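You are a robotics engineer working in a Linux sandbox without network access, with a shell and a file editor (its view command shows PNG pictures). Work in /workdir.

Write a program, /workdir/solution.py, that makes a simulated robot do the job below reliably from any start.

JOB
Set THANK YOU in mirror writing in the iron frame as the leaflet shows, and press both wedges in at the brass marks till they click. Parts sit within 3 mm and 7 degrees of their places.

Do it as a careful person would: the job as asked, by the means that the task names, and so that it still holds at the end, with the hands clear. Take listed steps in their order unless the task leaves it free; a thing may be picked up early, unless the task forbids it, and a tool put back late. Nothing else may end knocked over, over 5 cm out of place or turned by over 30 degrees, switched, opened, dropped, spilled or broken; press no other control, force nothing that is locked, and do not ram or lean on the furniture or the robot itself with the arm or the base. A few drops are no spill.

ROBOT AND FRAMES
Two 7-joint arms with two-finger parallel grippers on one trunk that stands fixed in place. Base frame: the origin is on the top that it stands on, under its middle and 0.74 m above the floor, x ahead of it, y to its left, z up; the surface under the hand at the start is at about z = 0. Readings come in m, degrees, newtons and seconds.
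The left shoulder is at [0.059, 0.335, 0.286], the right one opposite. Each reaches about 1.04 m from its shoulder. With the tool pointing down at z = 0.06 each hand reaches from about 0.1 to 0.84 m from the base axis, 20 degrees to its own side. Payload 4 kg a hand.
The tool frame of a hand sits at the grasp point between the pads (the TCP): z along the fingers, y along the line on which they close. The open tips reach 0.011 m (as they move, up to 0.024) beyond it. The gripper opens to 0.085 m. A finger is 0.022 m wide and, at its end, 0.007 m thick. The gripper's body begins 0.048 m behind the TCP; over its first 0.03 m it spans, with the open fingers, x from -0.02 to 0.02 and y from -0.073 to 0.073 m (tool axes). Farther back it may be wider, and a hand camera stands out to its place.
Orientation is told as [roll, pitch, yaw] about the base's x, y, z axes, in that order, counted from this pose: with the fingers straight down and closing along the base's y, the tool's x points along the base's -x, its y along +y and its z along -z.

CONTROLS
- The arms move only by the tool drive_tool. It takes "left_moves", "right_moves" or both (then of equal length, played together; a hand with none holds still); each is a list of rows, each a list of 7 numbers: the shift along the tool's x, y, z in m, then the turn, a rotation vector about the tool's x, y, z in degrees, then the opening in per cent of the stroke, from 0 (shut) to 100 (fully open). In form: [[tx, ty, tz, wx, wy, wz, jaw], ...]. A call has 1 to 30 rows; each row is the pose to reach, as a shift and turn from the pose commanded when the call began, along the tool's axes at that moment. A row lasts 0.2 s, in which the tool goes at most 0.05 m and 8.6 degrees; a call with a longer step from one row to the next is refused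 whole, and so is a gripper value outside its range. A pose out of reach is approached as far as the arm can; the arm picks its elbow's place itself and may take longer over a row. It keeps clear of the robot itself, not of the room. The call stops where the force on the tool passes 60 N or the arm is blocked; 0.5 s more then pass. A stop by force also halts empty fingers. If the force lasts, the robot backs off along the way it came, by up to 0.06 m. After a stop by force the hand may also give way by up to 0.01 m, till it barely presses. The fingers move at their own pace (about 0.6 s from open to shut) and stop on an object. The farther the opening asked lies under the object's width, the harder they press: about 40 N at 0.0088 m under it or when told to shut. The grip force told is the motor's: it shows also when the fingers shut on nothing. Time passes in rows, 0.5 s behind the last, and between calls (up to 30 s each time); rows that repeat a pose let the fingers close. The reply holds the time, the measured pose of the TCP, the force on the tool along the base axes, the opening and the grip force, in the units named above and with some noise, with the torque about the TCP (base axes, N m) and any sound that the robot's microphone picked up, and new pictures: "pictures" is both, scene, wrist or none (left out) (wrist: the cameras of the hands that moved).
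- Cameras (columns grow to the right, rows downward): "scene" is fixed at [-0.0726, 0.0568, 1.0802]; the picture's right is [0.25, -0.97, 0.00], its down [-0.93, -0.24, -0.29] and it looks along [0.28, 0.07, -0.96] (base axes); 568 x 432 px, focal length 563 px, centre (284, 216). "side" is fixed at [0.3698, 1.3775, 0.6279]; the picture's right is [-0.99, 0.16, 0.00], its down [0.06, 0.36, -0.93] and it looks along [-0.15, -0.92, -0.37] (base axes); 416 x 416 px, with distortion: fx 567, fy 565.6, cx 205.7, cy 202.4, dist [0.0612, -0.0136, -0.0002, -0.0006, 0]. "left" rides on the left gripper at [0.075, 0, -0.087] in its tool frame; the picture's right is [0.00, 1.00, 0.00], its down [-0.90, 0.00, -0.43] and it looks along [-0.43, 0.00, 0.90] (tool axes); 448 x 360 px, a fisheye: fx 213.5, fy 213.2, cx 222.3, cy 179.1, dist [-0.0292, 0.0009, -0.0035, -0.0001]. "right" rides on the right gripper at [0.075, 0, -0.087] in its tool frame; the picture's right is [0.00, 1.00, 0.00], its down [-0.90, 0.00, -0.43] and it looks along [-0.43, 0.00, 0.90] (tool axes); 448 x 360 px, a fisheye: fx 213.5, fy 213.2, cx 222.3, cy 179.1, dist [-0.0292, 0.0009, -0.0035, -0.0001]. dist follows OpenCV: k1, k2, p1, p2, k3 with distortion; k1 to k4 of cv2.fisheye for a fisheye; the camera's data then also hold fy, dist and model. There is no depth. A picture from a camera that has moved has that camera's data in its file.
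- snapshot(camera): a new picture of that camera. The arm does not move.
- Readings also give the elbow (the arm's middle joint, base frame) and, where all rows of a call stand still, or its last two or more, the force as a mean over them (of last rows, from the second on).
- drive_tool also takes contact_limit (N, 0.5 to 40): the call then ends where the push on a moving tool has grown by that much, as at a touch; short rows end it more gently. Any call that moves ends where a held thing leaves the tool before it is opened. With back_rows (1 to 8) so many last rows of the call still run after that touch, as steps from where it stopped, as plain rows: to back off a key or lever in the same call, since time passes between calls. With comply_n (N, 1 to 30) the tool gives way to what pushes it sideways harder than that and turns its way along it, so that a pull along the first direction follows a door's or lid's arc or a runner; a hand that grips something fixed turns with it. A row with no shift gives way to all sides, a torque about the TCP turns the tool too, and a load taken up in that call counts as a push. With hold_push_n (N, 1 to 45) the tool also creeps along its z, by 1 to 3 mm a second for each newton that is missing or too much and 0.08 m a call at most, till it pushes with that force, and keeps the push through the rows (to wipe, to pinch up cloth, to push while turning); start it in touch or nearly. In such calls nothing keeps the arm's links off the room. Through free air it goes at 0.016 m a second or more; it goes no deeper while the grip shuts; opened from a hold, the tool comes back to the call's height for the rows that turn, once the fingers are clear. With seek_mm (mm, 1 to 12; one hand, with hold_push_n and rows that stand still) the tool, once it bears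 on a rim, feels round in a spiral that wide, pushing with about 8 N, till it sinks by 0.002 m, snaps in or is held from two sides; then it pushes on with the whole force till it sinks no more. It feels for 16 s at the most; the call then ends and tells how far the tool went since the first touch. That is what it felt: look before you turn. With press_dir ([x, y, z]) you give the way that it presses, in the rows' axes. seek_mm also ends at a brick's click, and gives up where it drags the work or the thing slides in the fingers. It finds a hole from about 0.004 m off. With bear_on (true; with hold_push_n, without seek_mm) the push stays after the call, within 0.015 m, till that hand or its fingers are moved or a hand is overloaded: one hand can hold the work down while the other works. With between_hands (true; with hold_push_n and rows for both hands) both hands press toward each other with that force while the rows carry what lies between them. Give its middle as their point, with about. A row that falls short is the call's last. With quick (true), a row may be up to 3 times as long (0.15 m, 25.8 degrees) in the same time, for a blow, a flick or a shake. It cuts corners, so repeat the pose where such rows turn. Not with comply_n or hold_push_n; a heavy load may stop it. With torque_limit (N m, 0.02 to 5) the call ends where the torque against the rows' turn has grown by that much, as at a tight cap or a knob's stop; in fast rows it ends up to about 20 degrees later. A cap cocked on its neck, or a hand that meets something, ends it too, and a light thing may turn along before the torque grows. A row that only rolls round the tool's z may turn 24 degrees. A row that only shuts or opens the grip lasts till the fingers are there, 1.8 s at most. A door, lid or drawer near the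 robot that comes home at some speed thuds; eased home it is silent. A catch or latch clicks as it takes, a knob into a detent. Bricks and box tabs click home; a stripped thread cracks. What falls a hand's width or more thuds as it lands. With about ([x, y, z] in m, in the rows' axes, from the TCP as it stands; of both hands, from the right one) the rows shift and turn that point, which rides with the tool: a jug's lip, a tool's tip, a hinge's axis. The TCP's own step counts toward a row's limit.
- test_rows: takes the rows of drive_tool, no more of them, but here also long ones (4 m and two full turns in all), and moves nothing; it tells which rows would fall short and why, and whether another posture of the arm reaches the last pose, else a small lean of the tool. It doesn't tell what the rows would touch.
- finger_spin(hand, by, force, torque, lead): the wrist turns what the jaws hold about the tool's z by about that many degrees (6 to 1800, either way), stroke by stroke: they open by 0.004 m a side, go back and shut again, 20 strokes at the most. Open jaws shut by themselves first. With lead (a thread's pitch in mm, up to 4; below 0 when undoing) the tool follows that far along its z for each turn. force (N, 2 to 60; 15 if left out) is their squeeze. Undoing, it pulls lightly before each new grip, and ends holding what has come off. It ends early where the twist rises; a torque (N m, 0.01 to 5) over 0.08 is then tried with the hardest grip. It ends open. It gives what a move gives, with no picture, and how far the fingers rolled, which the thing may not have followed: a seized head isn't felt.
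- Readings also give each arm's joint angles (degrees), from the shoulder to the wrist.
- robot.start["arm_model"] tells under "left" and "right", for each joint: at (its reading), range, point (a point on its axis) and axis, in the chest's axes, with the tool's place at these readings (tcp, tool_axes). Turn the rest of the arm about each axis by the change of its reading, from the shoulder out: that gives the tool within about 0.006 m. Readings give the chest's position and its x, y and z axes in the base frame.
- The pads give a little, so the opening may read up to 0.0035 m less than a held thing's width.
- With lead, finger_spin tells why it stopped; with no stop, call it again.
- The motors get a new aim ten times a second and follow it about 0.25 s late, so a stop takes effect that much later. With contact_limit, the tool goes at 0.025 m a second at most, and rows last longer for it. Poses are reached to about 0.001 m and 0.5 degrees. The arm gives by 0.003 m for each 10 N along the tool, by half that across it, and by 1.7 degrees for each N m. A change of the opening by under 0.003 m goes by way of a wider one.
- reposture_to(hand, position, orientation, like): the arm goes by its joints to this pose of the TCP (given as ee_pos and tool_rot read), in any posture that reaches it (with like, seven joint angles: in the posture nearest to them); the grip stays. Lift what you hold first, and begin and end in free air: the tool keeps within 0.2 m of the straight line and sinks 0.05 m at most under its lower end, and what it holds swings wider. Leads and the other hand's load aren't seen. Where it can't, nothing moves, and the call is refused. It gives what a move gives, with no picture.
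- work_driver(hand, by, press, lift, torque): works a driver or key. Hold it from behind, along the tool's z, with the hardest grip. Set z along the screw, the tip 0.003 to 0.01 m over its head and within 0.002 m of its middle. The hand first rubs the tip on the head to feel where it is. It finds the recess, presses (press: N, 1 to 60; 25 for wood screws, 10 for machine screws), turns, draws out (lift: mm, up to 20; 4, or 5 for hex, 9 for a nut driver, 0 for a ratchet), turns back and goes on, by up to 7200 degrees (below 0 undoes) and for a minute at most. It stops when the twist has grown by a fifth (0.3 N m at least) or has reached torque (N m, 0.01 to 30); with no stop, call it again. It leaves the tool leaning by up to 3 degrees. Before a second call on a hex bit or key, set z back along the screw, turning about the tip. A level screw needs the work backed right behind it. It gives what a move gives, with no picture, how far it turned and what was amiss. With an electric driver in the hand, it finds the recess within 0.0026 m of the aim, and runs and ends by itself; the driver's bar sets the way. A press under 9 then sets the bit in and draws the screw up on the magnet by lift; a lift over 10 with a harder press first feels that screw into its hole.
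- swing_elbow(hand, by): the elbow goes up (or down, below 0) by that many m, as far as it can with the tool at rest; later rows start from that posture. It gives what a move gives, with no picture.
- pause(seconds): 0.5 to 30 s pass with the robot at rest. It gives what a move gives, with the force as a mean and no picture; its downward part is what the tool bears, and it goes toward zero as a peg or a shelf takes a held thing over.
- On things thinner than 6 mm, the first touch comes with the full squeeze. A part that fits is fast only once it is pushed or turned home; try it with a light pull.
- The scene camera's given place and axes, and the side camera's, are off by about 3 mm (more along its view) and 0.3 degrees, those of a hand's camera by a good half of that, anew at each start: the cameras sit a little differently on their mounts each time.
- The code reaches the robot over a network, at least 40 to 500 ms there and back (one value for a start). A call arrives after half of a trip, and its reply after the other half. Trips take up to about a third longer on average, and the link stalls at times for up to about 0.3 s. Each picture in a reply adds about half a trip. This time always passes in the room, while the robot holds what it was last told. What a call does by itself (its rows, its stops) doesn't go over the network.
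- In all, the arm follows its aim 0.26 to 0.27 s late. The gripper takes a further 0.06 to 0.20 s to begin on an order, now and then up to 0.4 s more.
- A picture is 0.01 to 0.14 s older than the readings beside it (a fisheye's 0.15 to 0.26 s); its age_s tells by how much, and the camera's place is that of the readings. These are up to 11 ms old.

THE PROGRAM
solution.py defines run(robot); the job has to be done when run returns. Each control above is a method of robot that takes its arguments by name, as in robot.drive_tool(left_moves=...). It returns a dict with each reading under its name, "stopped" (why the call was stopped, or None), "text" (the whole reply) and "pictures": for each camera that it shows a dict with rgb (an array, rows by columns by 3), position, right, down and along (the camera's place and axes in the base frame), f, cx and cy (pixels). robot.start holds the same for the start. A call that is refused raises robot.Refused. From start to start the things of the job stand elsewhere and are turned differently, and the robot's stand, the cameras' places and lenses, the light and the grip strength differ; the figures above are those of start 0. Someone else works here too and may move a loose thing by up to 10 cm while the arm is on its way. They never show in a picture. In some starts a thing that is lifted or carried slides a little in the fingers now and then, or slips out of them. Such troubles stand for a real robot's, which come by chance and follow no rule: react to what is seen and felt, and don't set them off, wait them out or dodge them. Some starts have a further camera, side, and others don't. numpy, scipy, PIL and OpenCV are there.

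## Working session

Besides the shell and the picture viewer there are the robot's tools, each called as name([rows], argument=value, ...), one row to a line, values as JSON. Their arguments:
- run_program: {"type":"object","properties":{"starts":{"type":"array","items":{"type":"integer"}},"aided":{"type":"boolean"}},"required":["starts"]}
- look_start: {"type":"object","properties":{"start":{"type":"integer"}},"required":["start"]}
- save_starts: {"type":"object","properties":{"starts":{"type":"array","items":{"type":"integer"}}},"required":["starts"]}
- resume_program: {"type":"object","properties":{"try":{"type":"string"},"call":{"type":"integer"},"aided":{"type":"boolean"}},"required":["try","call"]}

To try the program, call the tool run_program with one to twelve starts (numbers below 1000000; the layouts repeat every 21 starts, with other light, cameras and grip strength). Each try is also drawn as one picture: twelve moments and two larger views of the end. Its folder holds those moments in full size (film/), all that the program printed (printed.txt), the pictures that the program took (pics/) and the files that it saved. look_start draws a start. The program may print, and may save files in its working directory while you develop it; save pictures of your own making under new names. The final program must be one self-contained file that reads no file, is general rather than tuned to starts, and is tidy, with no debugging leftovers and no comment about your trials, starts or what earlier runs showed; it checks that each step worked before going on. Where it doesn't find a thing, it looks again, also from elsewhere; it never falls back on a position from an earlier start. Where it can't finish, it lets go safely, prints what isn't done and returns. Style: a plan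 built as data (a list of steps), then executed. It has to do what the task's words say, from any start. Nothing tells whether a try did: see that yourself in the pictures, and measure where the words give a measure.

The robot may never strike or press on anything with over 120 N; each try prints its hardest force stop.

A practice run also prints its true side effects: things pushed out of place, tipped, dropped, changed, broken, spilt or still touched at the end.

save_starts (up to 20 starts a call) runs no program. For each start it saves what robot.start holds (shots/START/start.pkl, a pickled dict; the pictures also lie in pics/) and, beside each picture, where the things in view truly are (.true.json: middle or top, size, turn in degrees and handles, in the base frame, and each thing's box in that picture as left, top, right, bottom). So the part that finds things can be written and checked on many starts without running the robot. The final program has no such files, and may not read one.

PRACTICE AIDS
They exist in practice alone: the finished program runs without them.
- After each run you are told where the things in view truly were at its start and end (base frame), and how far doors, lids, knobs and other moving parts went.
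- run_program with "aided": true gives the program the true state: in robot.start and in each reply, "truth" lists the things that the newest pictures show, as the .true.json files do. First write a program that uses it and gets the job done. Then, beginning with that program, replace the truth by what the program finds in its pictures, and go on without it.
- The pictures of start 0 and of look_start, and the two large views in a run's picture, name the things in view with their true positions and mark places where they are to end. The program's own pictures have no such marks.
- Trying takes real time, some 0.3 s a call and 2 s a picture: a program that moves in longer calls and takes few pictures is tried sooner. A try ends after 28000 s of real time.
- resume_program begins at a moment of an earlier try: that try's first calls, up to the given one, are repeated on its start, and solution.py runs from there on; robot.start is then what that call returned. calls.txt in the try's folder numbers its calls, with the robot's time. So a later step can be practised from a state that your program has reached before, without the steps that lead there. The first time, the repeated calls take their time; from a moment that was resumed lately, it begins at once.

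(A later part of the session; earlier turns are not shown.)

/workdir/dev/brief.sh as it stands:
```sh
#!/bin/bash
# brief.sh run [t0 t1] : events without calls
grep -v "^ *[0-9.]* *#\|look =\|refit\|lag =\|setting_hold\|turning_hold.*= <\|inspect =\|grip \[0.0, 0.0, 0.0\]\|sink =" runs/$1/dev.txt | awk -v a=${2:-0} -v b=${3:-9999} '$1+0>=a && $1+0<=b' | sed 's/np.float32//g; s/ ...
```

View /workdir/runs/017_start30/film.png

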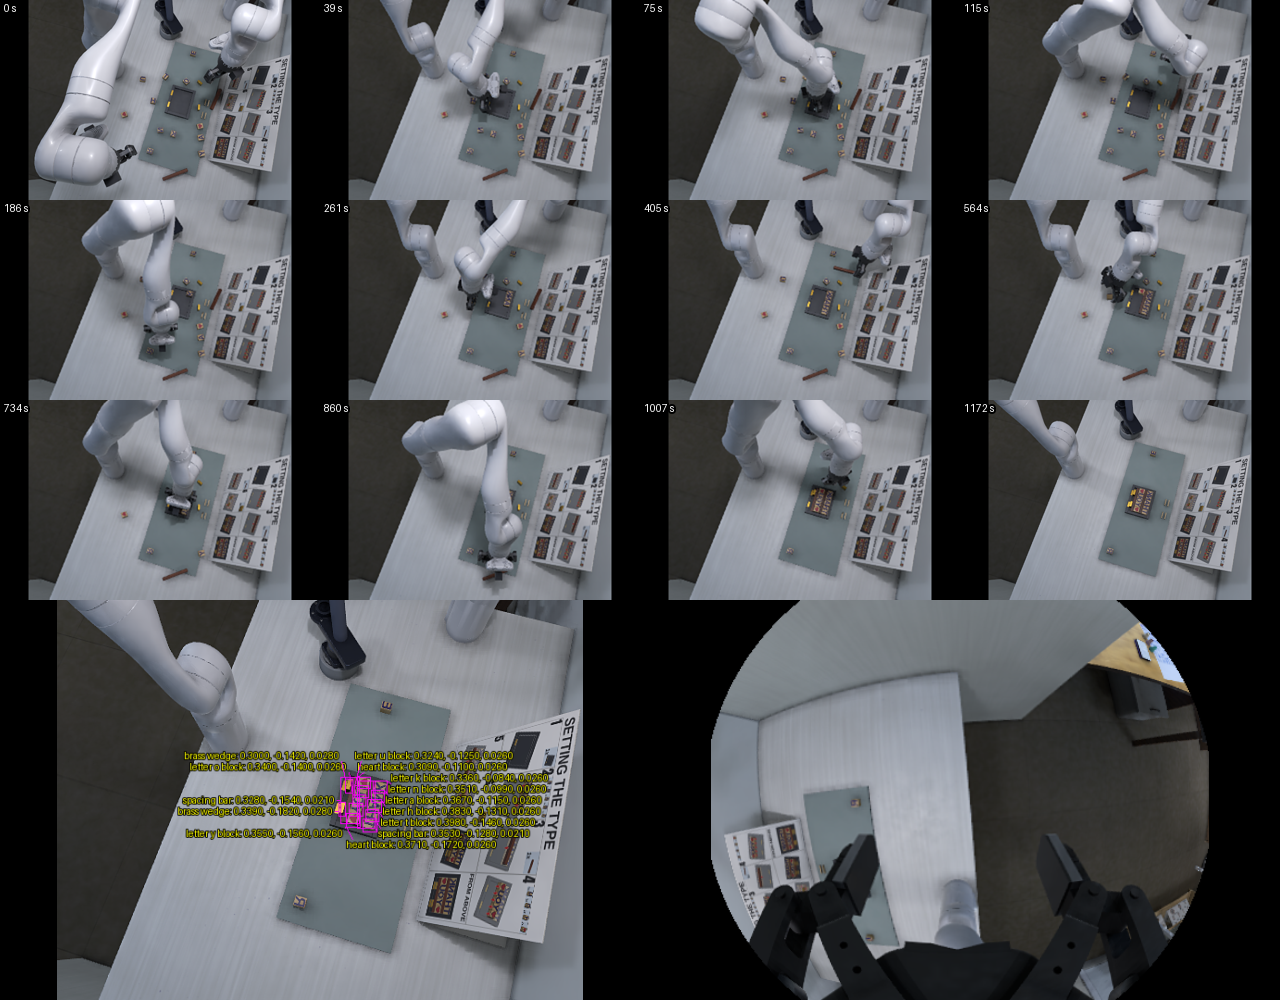

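```bash
cd /workdir && echo '{"troubles":10,"cap":1900}' > dev/cfg.json && python dev/build.py && cat solution.py
```

```text
2094 lines
import sys; sys.path.insert(0,'/workdir/dev')
from trace_ import run
```

run_program(starts=[36,32], aided=true)

```text
start 36: the program ran to its end; ended at 963 s after 494 calls; force stops 0; side effects: none; picture: runs/018_start36/film.png
truly, at the start (base frame, m): letter t block middle [0.233, -0.152, 0.021], turned 16.0 degrees; letter h block middle [0.245, -0.256, 0.012], turned 97.0 degrees; letter a block middle [0.196, -0.11, 0.021], turned 86.0 degrees; letter n block middle [0.638, -0.285, 0.011], turned -107.0 degrees; letter k block middle [0.14, -0.29, 0.012], turned -95.0 degrees; spacing bar middle [0.305, 0.076, 0.016], turned 130.0 degrees; heart block middle [0.55, -0.407, 0.012], turned 165.0 degrees; letter y block middle [0.441, -0.407, 0.013], turned 144.0 degrees; letter o block middle [0.36, -0.258, 0.021], turned 155.0 degrees; letter u block middle [0.058, 0.058, 0.012], turned 107.0 degrees; heart block middle [0.283, -0.369, 0.012], turned -62.0 degrees; spacing bar middle [0.526, -0.153, 0.016], turned -68.0 degrees; brass wedge middle [0.388, -0.054, 0.023], turned 76.0 degrees; brass wedge middle [0.438, -0.112, 0.023], turned 121.0 degrees; type setting leaflet middle [0.531, 0.045, 0.133], turned -45.0 degrees; letter r block middle [0.473, -0.356, 0.021], turned -45.0 degrees
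truly, at the end (base frame, m): letter t block middle [0.398, -0.146, 0.026], turned -45.0 degrees; letter h block middle [0.383, -0.131, 0.026], turned 135.0 degrees; letter a block middle [0.367, -0.115, 0.026], turned -45.0 degrees; letter n block middle [0.351, -0.099, 0.026], turned -45.0 degrees; letter k block middle [0.335, -0.084, 0.026], turned -45.0 degrees; spacing bar middle [0.327, -0.154, 0.021], turned 135.0 degrees; heart block middle [0.371, -0.172, 0.026], turned -45.0 degrees; letter y block middle [0.355, -0.156, 0.026], turned -45.0 degrees; letter o block middle [0.339, -0.14, 0.026], turned 135.0 degrees; letter u block middle [0.324, -0.125, 0.026], turned -45.0 degrees; heart block middle [0.309, -0.109, 0.026], turned -45.0 degrees; spacing bar middle [0.353, -0.128, 0.021], turned 135.0 degrees; brass wedge middle [0.299, -0.142, 0.028], turned -46.0 degrees; brass wedge middle [0.338, -0.182, 0.028], turned -45.0 degrees
real 1164 views 81

start 32: the program ran to its end; ended at 1443 s after 837 calls; force stops 0; side effects: none; picture: runs/018_start32/film.png
truly, at the start (base frame, m): letter t block middle [0.198, 0.174, 0.021], turned 84.0 degrees; letter h block middle [0.43, 0.333, 0.021], turned 37.0 degrees; letter a block middle [0.439, -0.117, 0.021], turned -54.0 degrees; letter n block middle [0.337, -0.204, 0.011], turned -105.0 degrees; letter k block middle [0.288, 0.406, 0.018], turned -44.0 degrees; spacing bar middle [0.355, 0.25, 0.016], turned -33.0 degrees; heart block middle [0.374, 0.014, 0.021], turned -101.0 degrees; letter y block middle [0.177, 0.229, 0.016], turned -124.0 degrees; letter o block middle [0.442, 0.036, 0.021], turned -57.0 degrees; letter u block middle [0.225, 0.234, 0.021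], turned -2.0 degrees; heart block middle [0.104, 0.178, 0.012], turned 21.0 degrees; spacing bar middle [0.138, 0.01, 0.007], turned 102.0 degrees; brass wedge middle [0.413, 0.139, 0.023], turned -90.0 degrees; brass wedge middle [0.407, -0.037, 0.023], turned -19.0 degrees; letter e block middle [0.293, 0.354, 0.021], turned -90.0 degrees; type setting leaflet middle [0.573, 0.109, 0.133], turned -90.0 degrees
truly, at the end (base frame, m): letter t block middle [0.328, 0.065, 0.026], turned -90.0 degrees; letter h block middle [0.328, 0.086, 0.026], turned -90.0 degrees; letter a block middle [0.328, 0.109, 0.026], turned -90.0 degrees; letter n block middle [0.328, 0.131, 0.026], turned -90.0 degrees; letter k block middle [0.328, 0.153, 0.026], turned -90.0 degrees; spacing bar middle [0.31, 0.11, 0.021], turned 90.0 degrees; heart block middle [0.291, 0.154, 0.026], turned -90.0 degrees; letter y block middle [0.291, 0.089, 0.026], turned -90.0 degrees; letter o block middle [0.291, 0.111, 0.026], turned 90.0 degrees; letter u block middle [0.291, 0.132, 0.026], turned -90.0 degrees; heart block middle [0.291, 0.066, 0.026], turned -90.0 degrees; spacing bar middle [0.272, 0.109, 0.021], turned 90.0 degrees; brass wedge middle [0.413, 0.139, 0.023], turned -90.0 degrees; brass wedge middle [0.261, 0.138, 0.028], turned 89.0 degrees; iron type frame middle [0.299, 0.109, 0.017], turned -90.0 degrees; type board middle [0.318, 0.109, 0.009], turned -90.0 degrees
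568 U at -23, -7 mm: the U is not in its place
616 heart at -44, -7 mm: the heart has been knocked out of its place
915 bar at 0, -26 mm: the fingers met something over the bar
931 bar at 0, -26 mm: the bar is not as it was seen
1082 wedge at 28, -37 mm: no wedge is to be found
1146 wedge at 28, -37 mm: no wedge is to be found
1225 wedge at 28, -37 mm: no wedge is to be found
1300 wedge at 28, -37 mm: no wedge is to be found
1365 wedge at 28, -37 mm: no wedge is to be found
1443 wedge at 28, -37 mm: no wedge is to be found
^^^^^^^^^^^^^^^^^^^^^^^^^^^^^^^^
  File "/workdir/dev/trace_.py", line 113, in say
    if count[0]>=CFG.get('troubles',10) and 'not done' not in str(a[0]): raise Guard('troubles')
                                                                         ^^^^^^^^^^^^^^^^^^^^^^^
trace_.Guard: troubles

real 1693 views 167
```

```bash
cd /workdir && dev/brief.sh 018_start32 0 1150 | cut -c1-190 | head -170
```

```text
   0.0 > park left
  12.8 > survey
  49.6 > park right
  95.0   discover = [<heart [95.0, 75.9, 20.5] yaw-11.1 t0 m0.06 l1.93> <O [311.3, 39.9, 11.5] yaw166.5 t180 m0.10 l3.51> <heart [-68.7, -194.4, 11.5]
  95.0 > carry_out K at -44, 30 mm
  95.0 > inspect <O [-121.3, -121.6, 11.5] yaw146.5 t180 m0.38 l0.09>
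  95.0 > park left
 128.1   read block thorough [16, 17] <Y [-118.9, -121.4, 15.3] yaw-34.1 t18 lean m0.06 l5.04>
 128.1 > inspect <O [-296.3, -11.0, 11.5] yaw172.7 t180 lean m0.35 l0.31>
 134.3 > park right
 148.5   read block thorough [18, 19] <K [-296.6, -11.0, 18.6] yaw45.6 t34 lean m0.07 l3.55>
 148.5 > take <K [-296.6, -11.0, 18.6] yaw45.6 t34 lean m0.07 l3.55> <left w25 g6 a[0.0, 0.0, -1.0] p[-0.0, 0.0, 20.0] ->[135.0, -5.0, 20.5]>
 162.0 > put_down [135.0, -5.0, 20.5]
 176.3   let_go = <K [135.3, -4.6, 20.9] yaw-105.0 t0 m0.00 l0.00>
 178.6   read block  [22] <K [134.6, -5.7, 20.5] yaw-105.7 t0 m0.06 l3.89>
 178.6 > take <K [134.6, -5.7, 20.5] yaw-105.7 t0 m0.06 l3.89> <left w25 g6 a[0.0, 0.0, -1.0] p[4.0, 0.0, 26.0] ->[-43.9, 29.7, 25.5]>
 181.1   read block  [22, 23] <K [134.6, -5.6, 20.5] yaw-105.1 t0 m0.07 l3.29>
 205.2   let_go = <K [-43.1, 29.4, 25.3] yaw0.1 t0 m0.00 l0.00>
 207.5   locate K v25 [0.6, -0.1, 0.0] 1.8 [(0.13), (0.12), (0.14)] True frame [-0.1, -0.6]
 207.5 > carry_out N at -22, 30 mm
 207.5 > inspect <O [311.3, 39.9, 11.5] yaw166.8 t180 m0.10 l3.51>
 212.0 > park left
 223.4   read block thorough [26, 27] <H [313.0, 40.0, 11.0] yaw0.0 t90 m0.05 l1.73>
 223.4 > take <H [313.0, 40.0, 11.0] yaw0.0 t90 m0.05 l1.73> <right w25 g6 a[-0.97, 0.0, 0.26] p[17.0, 0.0, -5.0] ->[135.0, -5.0, 20.0]>
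 240.6 > put_down [135.0, -5.0, 20.0]
 244.5   grip [-1.0, 0.0, -1.0] [0.0, 15.4, 0.0]
 251.9   let_go = <H [134.8, -5.2, 23.6] yaw3.0 t90 m0.00 l0.00>
 254.2   read block  [30] <O [135.5, -5.0, 20.5] yaw43.8 t180 m0.05 l5.34>
 254.2 > inspect <H [134.8, -5.2, 23.6] yaw3.0 t90 m0.00 l0.00>
 265.0   read block thorough [31, 32] <N [137.1, -2.7, 19.5] yaw0.0 t90 m0.04 l2.18>
 265.0 > take <N [137.1, -2.7, 19.5] yaw0.0 t90 m0.04 l2.18> <right w25 g6 a[-0.71, 0.0, -0.71] p[17.0, 0.0, 17.0] ->[135.0, -50.0, 20.5]>
 285.7 > put_down [135.0, -50.0, 20.5]
 302.4   let_go = <N [134.6, -50.5, 21.4] yaw45.3 t0 m0.00 l0.00>
 304.7   read block  [35] <N [134.2, -50.7, 20.5] yaw44.9 t0 m0.11 l0.25>
 304.7 > inspect <N [134.6, -50.5, 21.4] yaw45.3 t0 m0.00 l0.00>
 316.1   read block thorough [36, 37] <N [135.2, -50.2, 20.5] yaw46.6 t0 m0.13 l1.29>
 316.1 > take <N [135.2, -50.2, 20.5] yaw46.6 t0 m0.13 l1.29> <right w25 g6 a[0.0, 0.0, -1.0] p[4.0, 0.0, 26.0] ->[-21.9, 29.3, 25.5]>
 343.8   let_go = <N [-21.4, 29.4, 25.7] yaw0.1 t0 m0.00 l0.00>
 346.3   locate N v40 [1.1, -0.1, 0.0] 0.4 [(0.14), (0.17), (0.85)] True frame [-0.2, -0.2]
 346.3 > carry_out A at 0, 30 mm
 346.3 > take <A [225.7, 141.6, 20.5] yaw36.3 t0 m0.11 l1.29> <right w25 g6 a[0.0, 0.0, -1.0] p[4.0, 0.0, 26.0] ->[-0.3, 29.5, 25.5]>
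 350.1   read block  [12, 13, 14, 15, 41] <A [225.9, 142.0, 20.5] yaw36.0 t0 m0.11 l1.95>
 373.7   let_go = <A [1.3, 29.9, 25.5] yaw-0.0 t0 m0.00 l0.00>
 376.0   locate A v43 [1.1, -0.1, 0.0] 0.5 [(0.08), (0.08), (0.72)] True frame [-0.0, 0.1]
 376.0 > carry_out H at 23, 30 mm
 376.0 > take <H [-224.4, 131.3, 20.5] yaw126.1 t0 m0.14 l1.00> <left w25 g6 a[0.0, 0.0, -1.0] p[4.0, 0.0, 26.0] ->[22.4, 29.9, 25.5]>
 376.0 > park right
 386.2   read block  [12, 13, 14, 15, 44] <H [-224.4, 131.0, 20.5] yaw126.3 t0 m0.14 l1.19>
 414.1   let_go = <H [22.9, 29.8, 25.4] yaw-0.1 t0 m0.00 l0.00>
 416.6   locate H v46 [0.6, 0.0, 0.0] 0.1 [(0.16), (0.12), (0.66)] True frame [-0.5, 0.3]
 416.6 > carry_out T at 44, 30 mm
 416.6 > take <T [-64.8, -100.2, 20.5] yaw173.9 t0 m0.09 l2.91> <right w25 g6 a[0.0, 0.0, -1.0] p[4.0, 0.0, 26.0] ->[43.1, 30.1, 25.5]>
 416.6 > park left
 429.6   read block  [12, 13, 14, 15, 47] <T [-64.7, -100.3, 20.5] yaw173.6 t0 m0.09 l3.02>
 458.9   let_go = <T [43.6, 30.0, 27.1] yaw-0.4 t0 m0.00 l0.00>
 461.4   locate T v49 [-0.0, 0.1, 0.0] 0.8 [(0.07), (0.05), (0.52)] True frame [-0.4, 0.3]
 461.4 > carry_out bar at 0, 11 mm
 461.4 > take <bar [-141.1, 56.6, 16.0] yaw-123.4 t0 m0.08 l0.37> <right w12 g6 a[-0.1, 0.0, -0.99] p[43.0, 0.0, 25.0] ->[-0.4, 11.5, 21.0]>
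 466.9   read bar  [12, 13, 14, 15, 50] <bar [-141.4, 56.6, 16.0] yaw-123.2 t0 m0.06 l0.65>
 490.2   let_go = <bar [-1.1, 11.3, 32.6] yaw0.1 t6 m0.00 l0.00>
 497.9   touch 0.04 0.0037 0.028 6 = 0.02768
 502.1   locate bar v52 [0.6, -0.6, 0.0] 0.5 [(0.13)] True frame [-0.3, 0.3]
 502.1 > carry_out heart at -44, -7 mm
 502.1 > take <heart [95.0, 75.9, 20.5] yaw-11.3 t0 m0.06 l1.93> <right w25 g6 a[0.0, 0.0, -1.0] p[4.0, 0.0, 29.0] ->[-44.7, -7.1, 25.5]>
 505.2   read block  [12, 13, 14, 15, 53] <heart [95.0, 76.0, 20.5] yaw-11.1 t0 m0.06 l2.70>
 528.9   let_go = <heart [-44.3, -7.2, 25.6] yaw0.0 t0 m0.00 l0.00>
 531.4   locate heart v55 [0.9, -0.1, 0.0] 1.0 [(0.05), (0.05), (0.07)] True frame [-0.2, -0.0]
 531.4 > carry_out U at -23, -7 mm
 531.4 > take <U [-125.3, -73.2, 20.5] yaw88.6 t0 m0.16 l1.29> <right w25 g6 a[0.0, 0.0, -1.0] p[4.0, 0.0, 29.0] ->[-23.1, -7.4, 25.5]>
 536.3   read block  [12, 13, 14, 15, 56] <U [-125.1, -73.2, 20.5] yaw88.1 t0 m0.15 l1.45>
 562.5   let_go = <U [-22.8, -7.7, 25.5] yaw-0.1 t0 m0.00 l0.00>
 564.8   locate U v58 [1.0, -2.6, 0.0] 0.1 [(0.18), (0.22), (0.65)] False frame [-0.3, -0.1]
 567.7   locate U v59 [0.6, -2.7, 0.0] 0.7 [(0.15), (0.15), (0.84)] False frame [-0.7, 0.3]
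 567.7 !! U at -23, -7 mm: the U is not in its place
 567.7 > recover
 569.0 > carry_out U at -23, -7 mm
 569.0 > inspect <U [-22.9, -9.7, 25.5] yaw-0.7 t0 m0.00 l0.00>
 575.8   read block thorough [60, 61] <U [-22.8, -10.0, 25.5] yaw-1.1 t0 m0.19 l1.54>
 575.8 > take <U [-22.8, -10.0, 25.5] yaw-1.1 t0 m0.19 l1.54> <right w25 g6 a[0.0, 0.0, -1.0] p[-0.0, 0.0, 31.0] ->[135.0, -5.0, 20.5]>
 596.1 > put_down [135.0, -5.0, 20.5]
 606.8   let_go = <U [134.8, -4.7, 20.7] yaw0.1 t0 m0.00 l0.00>
 609.1   read block  [64] <U [135.5, -5.5, 20.5] yaw-0.8 t0 m0.15 l1.32>
 612.2   locate heart v65 [0.7, -3.0, 0.0] 1.1 [(0.03), (0.04), (0.05)] False frame [-0.4, 0.4]
 612.2   locate T v65 [1.5, 0.3, 0.0] 0.4 [(0.05), (0.06), (0.75)] True frame [-0.4, 0.4]
 612.2   locate H v65 [1.4, -0.0, 0.0] 0.9 [(0.07), (0.27), (0.49)] True frame [-0.4, 0.4]
 612.2   locate A v65 [0.9, 0.1, 0.0] 0.1 [(0.07), (0.21), (0.76)] True frame [-0.4, 0.4]
 612.2   locate N v65 [0.2, 0.1, 0.0] 0.8 [(0.11), (0.3), (0.73)] True frame [-0.4, 0.4]
 612.2   locate K v65 [0.2, 0.1, 0.0] 0.2 [(0.05), (0.06), (0.85)] True frame [-0.4, 0.4]
 616.3   locate heart v66 [0.8, -2.6, 0.0] 1.2 [(0.06), (0.08), (0.1)] False frame [-0.2, 0.3]
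 616.3   misplaced = [6]
 616.3 !! heart at -44, -7 mm: the heart has been knocked out of its place
 616.3 > recover
 617.7 > carry_out heart at -44, -7 mm
 617.7 > inspect <heart [-43.8, -9.7, 25.5] yaw-1.2 t0 m0.00 l0.00>
 628.2   read block thorough [67, 68] <heart [-44.1, -9.9, 25.5] yaw-1.5 t0 m0.08 l1.47>
 628.2 > take <heart [-44.1, -9.9, 25.5] yaw-1.5 t0 m0.08 l1.47> <right w22 g6 a[0.0, -0.0, -1.0] p[-0.0, -4.0, 28.0] ->[-135.0, 40.0, 20.5]>
 646.5 > put_down [-135.0, 40.0, 20.5]
 657.0   let_go = <heart [-135.7, 39.1, 20.4] yaw14.8 t0 m0.00 l0.00>
 659.7   read block  [71] <heart [-135.9, 38.6, 20.5] yaw15.0 t0 m0.06 l2.97>
 663.1   locate T v72 [1.2, 0.1, 0.0] 0.4 [(0.06), (0.07), (0.82)] True frame [-0.6, 0.2]
 663.1   locate H v72 [1.0, 0.1, 0.0] 0.2 [(0.07), (0.31), (0.5)] True frame [-0.6, 0.2]
 663.1   locate A v72 [0.6, -0.0, 0.0] 0.1 [(0.06), (0.2), (0.79)] True frame [-0.6, 0.2]
 663.1   locate N v72 [0.1, 0.0, 0.0] 0.5 [(0.13), (0.31), (0.73)] True frame [-0.6, 0.2]
 663.1   locate K v72 [0.1, -0.0, 0.0] 0.2 [(0.05), (0.04), (0.88)] True frame [-0.6, 0.2]
 663.1   misplaced = []
 663.1 > take <heart [-135.9, 38.6, 20.5] yaw15.1 t0 m0.06 l2.97> <right w25 g6 a[0.0, 0.0, -1.0] p[4.0, 0.0, 29.0] ->[-45.0, -7.1, 25.5]>
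 667.5   read block  [71, 73] <heart [-135.7, 38.8, 20.5] yaw15.0 t0 m0.06 l2.61>
 690.2   let_go = <heart [-44.1, -7.1, 25.4] yaw-0.3 t0 m0.00 l0.00>
 692.7   locate heart v75 [1.1, -0.3, 0.0] 1.1 [(0.05), (0.05), (0.05)] True frame [-0.8, -0.0]
 692.7 > carry_out U at -23, -7 mm
 692.7 > take <U [135.5, -5.5, 20.5] yaw-0.7 t0 m0.15 l1.32> <right w25 g6 a[0.0, 0.0, -1.0] p[4.0, 0.0, 29.0] ->[-23.7, -7.3, 25.5]>
 696.1   read block  [64, 76] <U [135.7, -5.5, 20.5] yaw-0.4 t0 m0.14 l1.44>
 719.3   let_go = <U [-22.4, -6.8, 25.8] yaw-0.0 t0 m0.00 l0.00>
 721.6   locate U v78 [1.1, -0.8, 0.0] 0.1 [(0.13), (0.16), (0.62)] True frame [-0.9, -0.1]
 721.6 > carry_out O at -1, -7 mm
 721.6 > take <O [72.8, 144.8, 20.5] yaw-145.1 t0 m0.16 l0.86> <right w25 g6 a[0.0, 0.0, -1.0] p[4.0, 0.0, 29.0] ->[-2.3, -7.4, 25.5]>
 728.0   read block  [12, 13, 14, 15, 79] <O [72.5, 144.5, 20.5] yaw-147.4 t0 m0.16 l0.99>
 755.8   let_go = <O [-1.6, -7.1, 25.5] yaw0.1 t0 m0.00 l0.00>
 758.3   locate O v81 [1.0, 0.0, 0.0] 0.8 [(0.13), (0.16), (0.8)] True frame [-1.2, 0.3]
 758.3 > carry_out Y at 21, -7 mm
 758.3 > take <Y [-118.9, -121.4, 15.3] yaw-34.1 t18 lean m0.06 l5.04> <right w23 g6 a[0.0, -0.5, -0.87] p[0.0, 7.0, 20.0] ->[-135.0, -20.0, 20.5]>
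 770.3 > put_down [-135.0, -20.0, 20.5]
 783.5   let_go = <Y [-134.6, -20.5, 19.7] yaw-60.4 t0 m0.00 l0.00>
 785.8   read block  [84] <Y [-135.1, -20.4, 20.5] yaw-60.4 t0 m0.06 l4.37>
 785.8 > take <Y [-135.1, -20.4, 20.5] yaw-60.4 t0 m0.06 l4.37> <right w25 g6 a[0.0, 0.0, -1.0] p[4.0, 0.0, 29.0] ->[20.0, -7.0, 25.5]>
 790.9   read block  [84, 85] <Y [-135.3, -21.1, 20.5] yaw-60.3 t0 m0.11 l1.91>
 815.0   let_go = <Y [21.6, -6.8, 25.6] yaw0.3 t0 m0.00 l0.00>
 817.3   locate Y v87 [0.4, -0.4, 0.0] 0.5 [(0.06), (0.08), (0.85)] True frame [-0.5, 0.5]
 817.3 > carry_out heart at 44, -7 mm
 817.3 > take <heart [-68.7, -194.4, 11.5] yaw111.5 t0 m0.07 l1.88> <right w25 g6 a[-0.5, 0.0, -0.87] p[10.0, 0.0, 17.0] ->[-30.0, -140.0, 11.5]>
 822.8   read block  [12, 13, 14, 15, 88] <heart [-68.2, -194.8, 11.5] yaw112.3 t0 m0.05 l2.78>
 830.4 > put_down [-30.0, -140.0, 11.5]
 840.4   let_go = <heart [-30.6, -140.6, 11.3] yaw120.1 t0 m0.00 l0.00>
 842.9   read block  [90] <heart [-29.8, -140.8, 11.5] yaw121.4 t0 m0.05 l3.09>
 842.9 > take <heart [-29.8, -140.8, 11.5] yaw121.4 t0 m0.05 l3.09> <right w25 g6 a[0.0, 0.0, -1.0] p[4.0, 0.0, 29.0] ->[43.1, -6.8, 25.5]>
 846.5   read block  [90, 91] <heart [-30.2, -140.6, 11.5] yaw120.8 t0 m0.05 l3.61>
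 874.9   let_go = <heart [41.9, -6.8, 26.8] yaw-0.3 t0 m0.00 l0.00>
 877.4   locate heart v93 [-1.1, -0.0, 0.0] 0.5 [(0.06), (0.05), (0.06)] True frame [-0.5, 0.7]
 877.4 > carry_out bar at 0, -26 mm
 877.4 > inspect <bar [99.0, -159.8, 7.0] yaw-168.0 t0 m0.10 l0.08>
 894.7   read bar thorough [94, 95] <bar [98.8, -159.3, 7.0] yaw-167.9 t0 m0.09 l0.99>
 894.7 > take <bar [98.8, -159.3, 7.0] yaw-167.9 t0 m0.09 l0.99> <left w12 g6 a[0.26, 0.0, -0.97] p[-48.0, 0.0, 22.0] ->[135.0, -20.0, 16.0]>
 894.7 > park right
 915.3 !! bar at 0, -26 mm: the fingers met something over the bar
 915.3 > recover
 917.4 > carry_out bar at 0, -26 mm
 917.4 > inspect <bar [99.1, -159.0, 7.0] yaw-168.4 t0 m0.05 l0.00>
 926.1 > search [99.1, -159.0, 7.0]
 931.3   discover = [<bar [187.2, -157.2, 7.0] yaw-168.3 t0 m0.06 l1.99>]
 931.3 !! bar at 0, -26 mm: the bar is not as it was seen
 931.3 > recover
 932.8 > carry_out bar at 0, -26 mm
 936.8   locate heart v99 [-0.1, -0.3, 0.0] 0.6 [(0.03), (0.03), (0.03)] True frame [-1.1, 0.5]
 936.8   locate Y v99 [0.1, -0.4, 0.0] 0.1 [(0.09), (0.36), (0.72)] True frame [-1.1, 0.5]
 936.8   locate O v99 [-0.0, -0.4, 0.0] 1.7 [(0.14), (0.38), (0.8)] True frame [-1.1, 0.5]
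 936.8   locate U v99 [-0.1, -1.0, 0.0] 0.2 [(0.09), (0.07), (0.95)] True frame [-1.1, 0.5]
 936.8   locate heart v99 [-0.2, -0.7, 0.0] 2.1 [(0.06), (0.05), (0.05)] True frame [-1.1, 0.5]
 936.8   locate T v99 [0.9, 0.5, 0.0] 0.2 [(0.05), (0.05), (0.81)] True frame [-1.1, 0.5]
 936.8   locate H v99 [1.0, 0.2, 0.0] 0.3 [(0.07), (0.28), (0.57)] True frame [-1.1, 0.5]
 936.8   locate A v99 [0.4, 0.2, 0.0] 0.5 [(0.06), (0.19), (0.72)] True frame [-1.1, 0.5]
 936.8   locate N v99 [-0.0, 0.2, 0.0] 1.2 [(0.1), (0.07), None] True frame [-1.1, 0.5]
 936.8   locate K v99 [-0.1, -0.0, 0.0] 0.5 [(0.08), (0.07), (0.88)] True frame [-1.1, 0.5]
 936.8   misplaced = []
 936.8 > take <bar [187.2, -157.2, 7.0] yaw-168.1 t0 m0.06 l1.99> <left w12 g6 a[0.1, 0.0, -0.99] p[-43.0, 0.0, 25.0] ->[-1.1, -25.3, 21.0]>
 941.5   read bar  [98, 100] <bar [186.1, -157.0, 7.0] yaw-167.9 t0 m0.07 l1.43>
 963.8   let_go = <bar [-1.8, -25.1, 33.4] yaw-179.8 t6 m0.00 l0.00>
 971.2   touch 0.04 -0.0333 0.028 6 = 0.02768
 975.3   locate bar v102 [0.1, -0.0, 0.0] 0.3 [(0.1)] True frame [-0.4, 1.1]
 975.3 > carry_out wedge at -28, -37 mm
 975.3 > take <wedge [145.8, 109.4, 23.0] yaw-109.8 t0 m0.09 l2.66> <left w9 g6 a[0.0, 0.0, -1.0] p[0.0, 0.0, 29.0] ->[-28.4, -35.8, 28.0]>
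```

View /workdir/runs/018_start32/film.png

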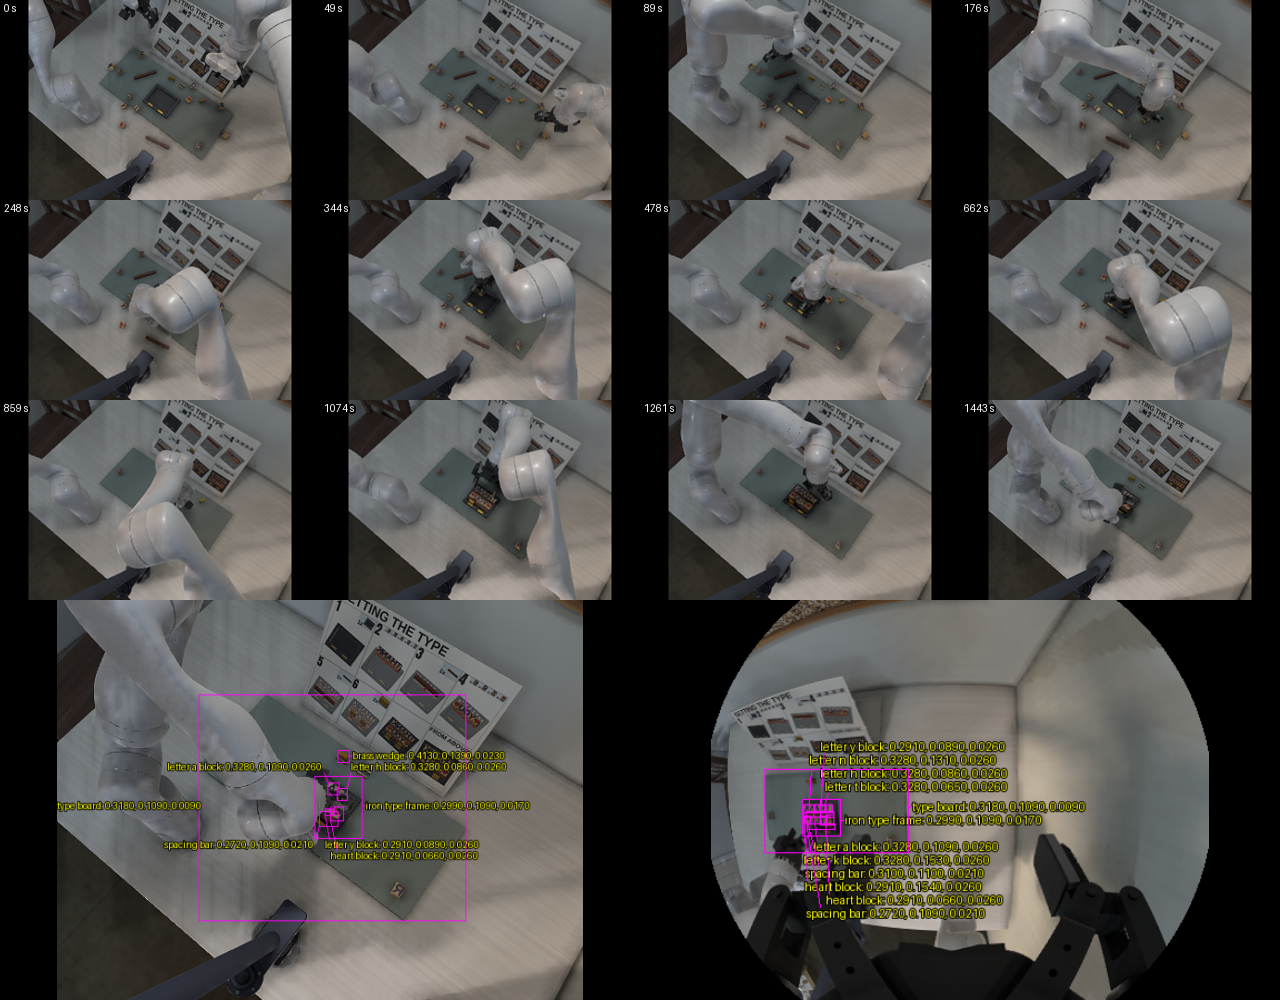

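```bash
cd /workdir && cat src/f_parts.py
```

```text
# ---------------------------------------------------------------- finding the parts

CUBE = box(np.array([22, 24, 22]) * MM, "any")
CUBE_TURNS = Rotation.create_group("O").as_matrix().round()
HALF_TURN = np.diag([-1.0, -1.0, 1.0])
COARSE, SHARP = [(1.6, 4), (0.7, 2)], [(0.8, 3), (0, 4)]
# The ways in which a thing can rest, each as a turn from upright, with how unlikely it is.
RESTS = {
    "bar": [(np.eye(3), 1.0), (turn(X, 90), 1.0), (turn(Y, 90), 1.1)],
    "wedge": [(np.eye(3), 1.0), (turn(X, 90), 1.0), (turn(Y, 90), 1.0), (turn(X, 180), 1.3)],
}


def kind_of(name):
    return name if name in RESTS else "block"


def symmetries(name):
    """The turns that leave a thing looking the same."""
    if name == "bar":
        return [np.eye(3), HALF_TURN, np.diag([1.0, -1.0, -1.0]), np.diag([-1.0, 1.0, -1.0])]
    return [np.eye(3), HALF_TURN] if name in ("H", "N", "O", "wedge") else [np.eye(3)]


def turn_off(name, frame, goal):
    """By how many degrees a thing is turned from a pose."""
    return min(apart(frame @ pose(rotation=same), goal)[1] for same in symmetries(name))


@dataclass(eq=False)
class Part:
    name: str
    pose: np.ndarray
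    misfit: float = 0.0  # the share of its colour in the pictures that its shape leaves unexplained
    flat: bool = True  # it rests on one face
    lead: float = 0.0  # how much worse the next best reading of the pictures is
    views: list = field(default_factory=list)
    studied: bool = False  # it has been looked at closely from several sides

    @property
    def shape(self):
        return SHAPES[self.name]

    @property
    def place(self):
        return self.pose[:3, 3]

    @property
    def box(self):
        return self.pose, self.shape.half

    def gap_to(self, boxes):
        return clearance(self.pose, [(np.eye(4), self.shape.half)], boxes)[0]

    @property
    def tilt(self):
        return min(angle_between(self.pose[:3, :3] @ same[:, 2], Z) for same in symmetries(self.name))

    @property
    def upright(self):
        return self.flat and self.tilt < 3

    @property
    def plain(self):
        """Whether it clearly stands upright."""
        return self.upright and self.misfit < 0.28 and self.lead > (0.25 if kind_of(self.name) == "block" else 0.15)


def fit_of(part):
    return part.misfit


def differ(a, b):
    """Whether two readings of a thing would have it handled differently."""
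    if kind_of(a.name) == "block" and a.tilt > 45:
        return angle_between(a.pose[:3, 2], b.pose[:3, 2]) > 30
    return a.name != b.name or turn_off(a.name, a.pose, b.pose) > 30


def resting(shape, frame, level):
    """The nearest pose in which a shape lies flat at this height."""
    axis = np.abs(frame[2, :3]).argmax()
    up = frame[:3, axis] * np.sign(frame[2, axis])
    rotation = turn(unit(np.cross(up, Z)), angle_between(up, Z)) @ frame[:3, :3]
    return pose((*frame[:2, 3], level + shape.half[axis]), rotation)


def misfit(patches, shape, frame):
    left, whole = sum(patch.mismatch(shape, frame) for patch in patches)
    return left / (whole + 1e-6)


def slide(patches, shape, frame, stages):
    """Fits a shape that stays flat on what it rests on."""
    scale = np.degrees(MM / np.linalg.norm(shape.half * np.sqrt(1 - np.minimum(frame[2, :3] ** 2, 1))))
    return descend(patches, shape, lambda values: pose(frame[:3, 3] + values * (MM, MM, 0),
                                                       turn(Z, values[2] * scale) @ frame[:3, :3]), 3, stages)


def tumble(patches, shape, frame, stages):
    """Fits a shape that may lie in any way."""
    scale = np.append([1, 1, 1], np.degrees(MM / np.sqrt(shape.radius ** 2 - shape.half ** 2)))
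    return descend(patches, shape, lambda values: frame @ nudge(values * scale), 6, stages)


class Finder:
    """Reads parts out of pictures, by drawing their shapes and comparing."""

    def __init__(self, room, perch=0.0):
        self.room, self.perch = room, perch

    def seat(self, shape, frame):
        return resting(shape, frame, max(self.room.level(frame[:3, 3]), self.perch))

    def doubt(self, part, known):
        """By how much a reading counts less if nothing there holds the part as it is read."""
        boxes = self.room.ground() + self.room.fittings() + [other.box for other in known]
        gaps = np.sort([part.gap_to([other]) for other in boxes])
        return 1.15 + min(0.15 * (max(abs(gaps[0]) / MM - 1.5, 0) + max(gaps[1] / MM - 2, 0)), 1)

    def patches(self, views, shape, frame, known, count=3, margin=9 * MM):
        """Patches of the views that show this spot best, from ways as different as can be."""
        others = self.room.scenery(frame[:3, 3]) + [(part.shape, part.pose) for part in known]
        offsets = np.array([view.eye - frame[:3, 3] for view in views])
        shares = np.array([view.sample(view.valid, carry(frame, shape.corners)[None])[1].mean() for view in views])
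        worth = (shares > 0.3) * shares ** 2 * np.maximum(unit(offsets)[:, 2], 0.2) / (offsets ** 2).sum(1)
        patches, least = [], 0.06 * worth.max()
        while len(patches) < count and worth.max() > least:
            k = worth.argmax()
            patch, worth[k] = Patch(views[k], shape, frame, margin, others), 0
            if patch.share > 0.4:
                patches.append(patch)
                worth *= np.clip(np.linalg.norm(unit(offsets) - unit(offsets[k]), axis=1) / 0.6, 0.3, 1) ** 2
        return patches

    def lying(self, patches, name, frame, stages=SHARP):
        """The reading of a part as flat on its support."""
        shape = SHAPES[name]
        frame = slide(patches, shape, self.seat(shape, frame), stages)
        return Part(name, frame, misfit(patches, shape, frame))

    def leaning(self, patches, name, frame, known):
        """The reading of a part in any pose."""
        shape = SHAPES[name]
        frame = tumble(patches, shape, frame, COARSE[:1] + SHARP)
        distance, angle = apart(frame, self.seat(shape, frame))
        if angle < 5 and distance < 4 * MM:
            return self.lying(patches, name, frame)
        part = Part(name, frame, misfit(patches, shape, frame), flat=False)
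        return replace(part, misfit=part.misfit * self.doubt(part, known))

    def leanings(self, shape, frame):
        """Poses in which a thing near the board's edge may lean on it."""
        x, y, _ = self.room.local(frame[:3, 3]) / MM
        (left, right), (near, far) = BOARD
        result = []
        for beyond, outward in ((left - x, -X), (x - right, X), (near - y, -Y), (y - far, Y)):
            outward = self.room.table[:3, :3] @ outward
            reach = np.abs(outward @ frame[:3, :3]) @ shape.half
            if abs(beyond) * MM < reach + 10 * MM:
                rotation = turn(np.cross(Z, outward), min(25, np.degrees(0.7 * BOARD_TOP / reach))) @ frame[:3, :3]
                result.append(pose((*frame[:2, 3], np.abs(rotation[2]) @ shape.half), rotation))
        return result

    def faces(self, patches, body, turns, flat):
        """Every sign on a block's body in each of these turns, the best match first."""
        trials = []
        for name, rotation in itertools.product(SIGNS, turns):
            if len(symmetries(name)) == 1 or tuple(rotation[:, 0]) > (0, 0, 0):
                frame = body @ pose(rotation=rotation) @ pose(RELIEF / 2 * Z)
                frame = self.seat(SHAPES[name], frame) if flat else frame
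                trials.append(Part(name, frame, misfit(patches, SHAPES[name], frame), flat))
        return sorted(trials, key=fit_of)

    def block_readings(self, patches, start, known, thorough):
        plain = [patch.plain() for patch in patches]

        def best(frames):
            return min(frames, key=lambda frame: misfit(plain, CUBE, frame))

        start = slide(plain, CUBE, start, COARSE[:1])
        flat = slide(plain, CUBE, best([start @ pose(rotation=turn(Z, yaw)) for yaw in range(0, 180, 10)]), COARSE)
        upright = [rotation for rotation in CUBE_TURNS if rotation[2, 2] == 1]
        trials = self.faces(patches[:2], flat, CUBE_TURNS if thorough else upright, True)
        readings = [self.lying(patches, trial.name, trial.pose) for trial in trials[:3]]
        if not thorough:
            return readings + [self.lying(patches, "O", flat @ pose(rotation=turn(X, 180)))]
        starts = [flat] + [lean for yaw in (0, 30, 60) for lean in self.leanings(CUBE, flat @ pose(rotation=turn(Z, yaw)))]
        free = best([tumble(plain, CUBE, frame, COARSE) for frame in starts])
        if apart(free, flat)[1] > 6 or apart(free, flat)[0] > 4 * MM:
            readings += [self.leaning(patches, trial.name, trial.pose, known)
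                         for trial in self.faces(patches[:2], free, CUBE_TURNS, False)[:3]]
        first = min(readings, key=fit_of)
        trials = self.faces(patches, first.pose @ pose(-RELIEF / 2 * Z), CUBE_TURNS, first.flat)
        rival = next(trial for trial in trials if differ(trials[0], trial))
        return readings + [self.lying(patches, trial.name, trial.pose) if first.flat else
                           self.leaning(patches, trial.name, trial.pose, known) for trial in (trials[0], rival)]

    def plain_readings(self, patches, name, start, known, thorough):
        shape, readings = SHAPES[name], []
        for rest, odds in RESTS[name]:
            frames = [self.seat(shape, start @ pose(rotation=turn(Z, yaw) @ rest))
                      for yaw in (range(0, 180, 15) if name == "wedge" else [0])]
            frame = slide(patches, shape, min(frames, key=lambda frame: misfit(patches, shape, frame)), COARSE)
            ends = [frame, pose(frame[:3, 3], HALF_TURN @ frame[:3, :3])]
            for flat in ends[:2 if name == "wedge" and rest[2, 2] ** 2 < 0.5 else 1]:
                found = [self.lying(patches, name, flat)]
                if thorough:
                    found += [self.leaning(patches, name, lean, known) for lean in [flat, *self.leanings(shape, flat)]]
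                readings += [replace(part, misfit=part.misfit * odds) for part in found]
        return readings

    def readings(self, kind, place, yaw, views, known, thorough):
        shape = SHAPES.get(kind, CUBE)
        start = self.seat(shape, pose(place, turn(Z, yaw)))
        patches = self.patches(views, shape, start, known, 3 + thorough, (10 if kind == "block" else 14) * MM)
        if not patches:
            return []
        readings = (self.block_readings(patches, start, known, thorough) if kind == "block" else
                    self.plain_readings(patches, kind, start, known, thorough))
        for part in (part for part in readings if part.flat):
            part.misfit *= self.doubt(part, known) if self.perch else 1
            part.flat = not self.perch and part.gap_to(self.room.ground()) > -1.5 * MM
        return readings

    def read(self, kind, place, yaw, views, known, thorough=False):
        """The best reading of a thing of this kind at this spot, or None."""
        readings = sorted((part for perch in [0.0, *self.room.perches(place)]
                           for part in Finder(self.room, perch).readings(kind, place, yaw, views, known, thorough)), key=fit_of)
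        if not readings:
            return None
        part = readings[0]
        rival = next((other.misfit for other in readings if differ(part, other)), 1)
        return replace(part, lead=rival / part.misfit - 1, views=list(views))

    def refit(self, part, view, known):
        """A known part as a new view shows it, or None if it is not in that view."""
        patches = self.patches([view], part.shape, part.pose, known)
        if not patches:
            return None
        frame = slide(patches, part.shape, part.pose, COARSE[:1] + SHARP)
        return replace(part, pose=frame, misfit=misfit(patches, part.shape, frame), views=[*part.views, view])

    def discover(self, colours, views, known):
        """The parts that a map of colours shows and that are not known yet."""
        found = []
        colours.erase([part.box for part in known] + self.room.holders() + self.room.marks())
        for suspects in itertools.islice(colours.spots(), 40):
            readings = [self.read(*suspect, views, known + found) for suspect in suspects]
            part = min(filter(None, readings), key=fit_of, default=None)
            if part and part.misfit < 0.7:
                found.append(part)
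                colours.erase([part.box])
        return found


class ColourMap:
    """An area of the table from above, merged from several views: warmth, greenness and strength of colour."""

    def __init__(self, views, room, area, height=17 * MM):
        xs, ys = (np.arange(low - 0.06, high + 0.06, 2 * MM) for low, high in area)
        self.grid, self.layers = plane(room.table, xs, ys, height), []
        self.fresh = np.pad(np.ones((len(ys) - 60, len(xs) - 60), np.uint8), 30)
        for view in views:
            tint = view.channels[..., :2] * CHANNEL_WEIGHTS / (view.channels[..., 2:] + 15)
            image = np.dstack([tint, np.clip(7 * np.linalg.norm(tint, axis=-1) - 1, 0, 1)])
            distance = np.linalg.norm(self.grid - view.eye, axis=-1)
            weight = view.sample(view.valid, self.grid)[1] * (distance < 0.45) * (view.eye[2] / distance ** 2) ** 4
            self.layers.append((view, image, view.project(self.grid).astype(np.float32), weight.astype(np.float32)))

    def erase(self, boxes):
        for (view, image, _, _), (frame, half) in itertools.product(self.layers, boxes):
            view.blank(image, box_corners(frame, half + 2 * MM))

    def merged(self):
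        total = sum(cv2.remap(image, pixels, None, cv2.INTER_LINEAR) * weight[..., None]
                    for _, image, pixels, weight in self.layers)
        return total / (sum(layer[3] for layer in self.layers)[..., None] + 1e-6)

    def spots(self):
        """For each spot of colour that is left, what it may be: kind, place and heading."""
        while True:
            colours = self.merged()
            strength = smooth(colours[..., 2], 2) * self.fresh
            row, column = np.unravel_index(strength.argmax(), strength.shape)
            if strength[row, column] < 0.35:
                return
            cv2.circle(self.fresh, (int(column), int(row)), 6, 0, -1)
            near = np.linalg.norm(self.grid - self.grid[row, column], axis=-1)
            weight = colours[..., 2] * (near < 15 * MM)
            place = np.tensordot(weight, self.grid, 2) / weight.sum()
            hue = np.degrees(np.arctan2(colours[..., 1], colours[..., 0]))
            brown = (hue > -48) & (hue < -12) & (colours[..., 2] > 0.4) & (near < 0.12)
            brass = (hue > 8) & (hue < 45) & (colours[..., 0] > 0.5)
            suspects = [("block", place, 0.0)]
            if np.sum(weight * brass) > 0.3 * weight.sum():
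                suspects.append(("wedge", place, 0.0))
            if np.sum(weight * brown) > 0.5 * weight.sum():
                labels, _ = ndimage.label(brown)
                points = self.grid[labels == np.bincount(labels.ravel(), (weight * brown).ravel()).argmax()]
                along = np.linalg.eigh(np.cov(points.T, bias=True))[1][:, -1]
                ends = np.percentile((points - points.mean(0)) @ along, (2, 98))
                suspects.append(("bar", points.mean(0) + along * ends.mean(), heading(along)))
            yield suspects
```

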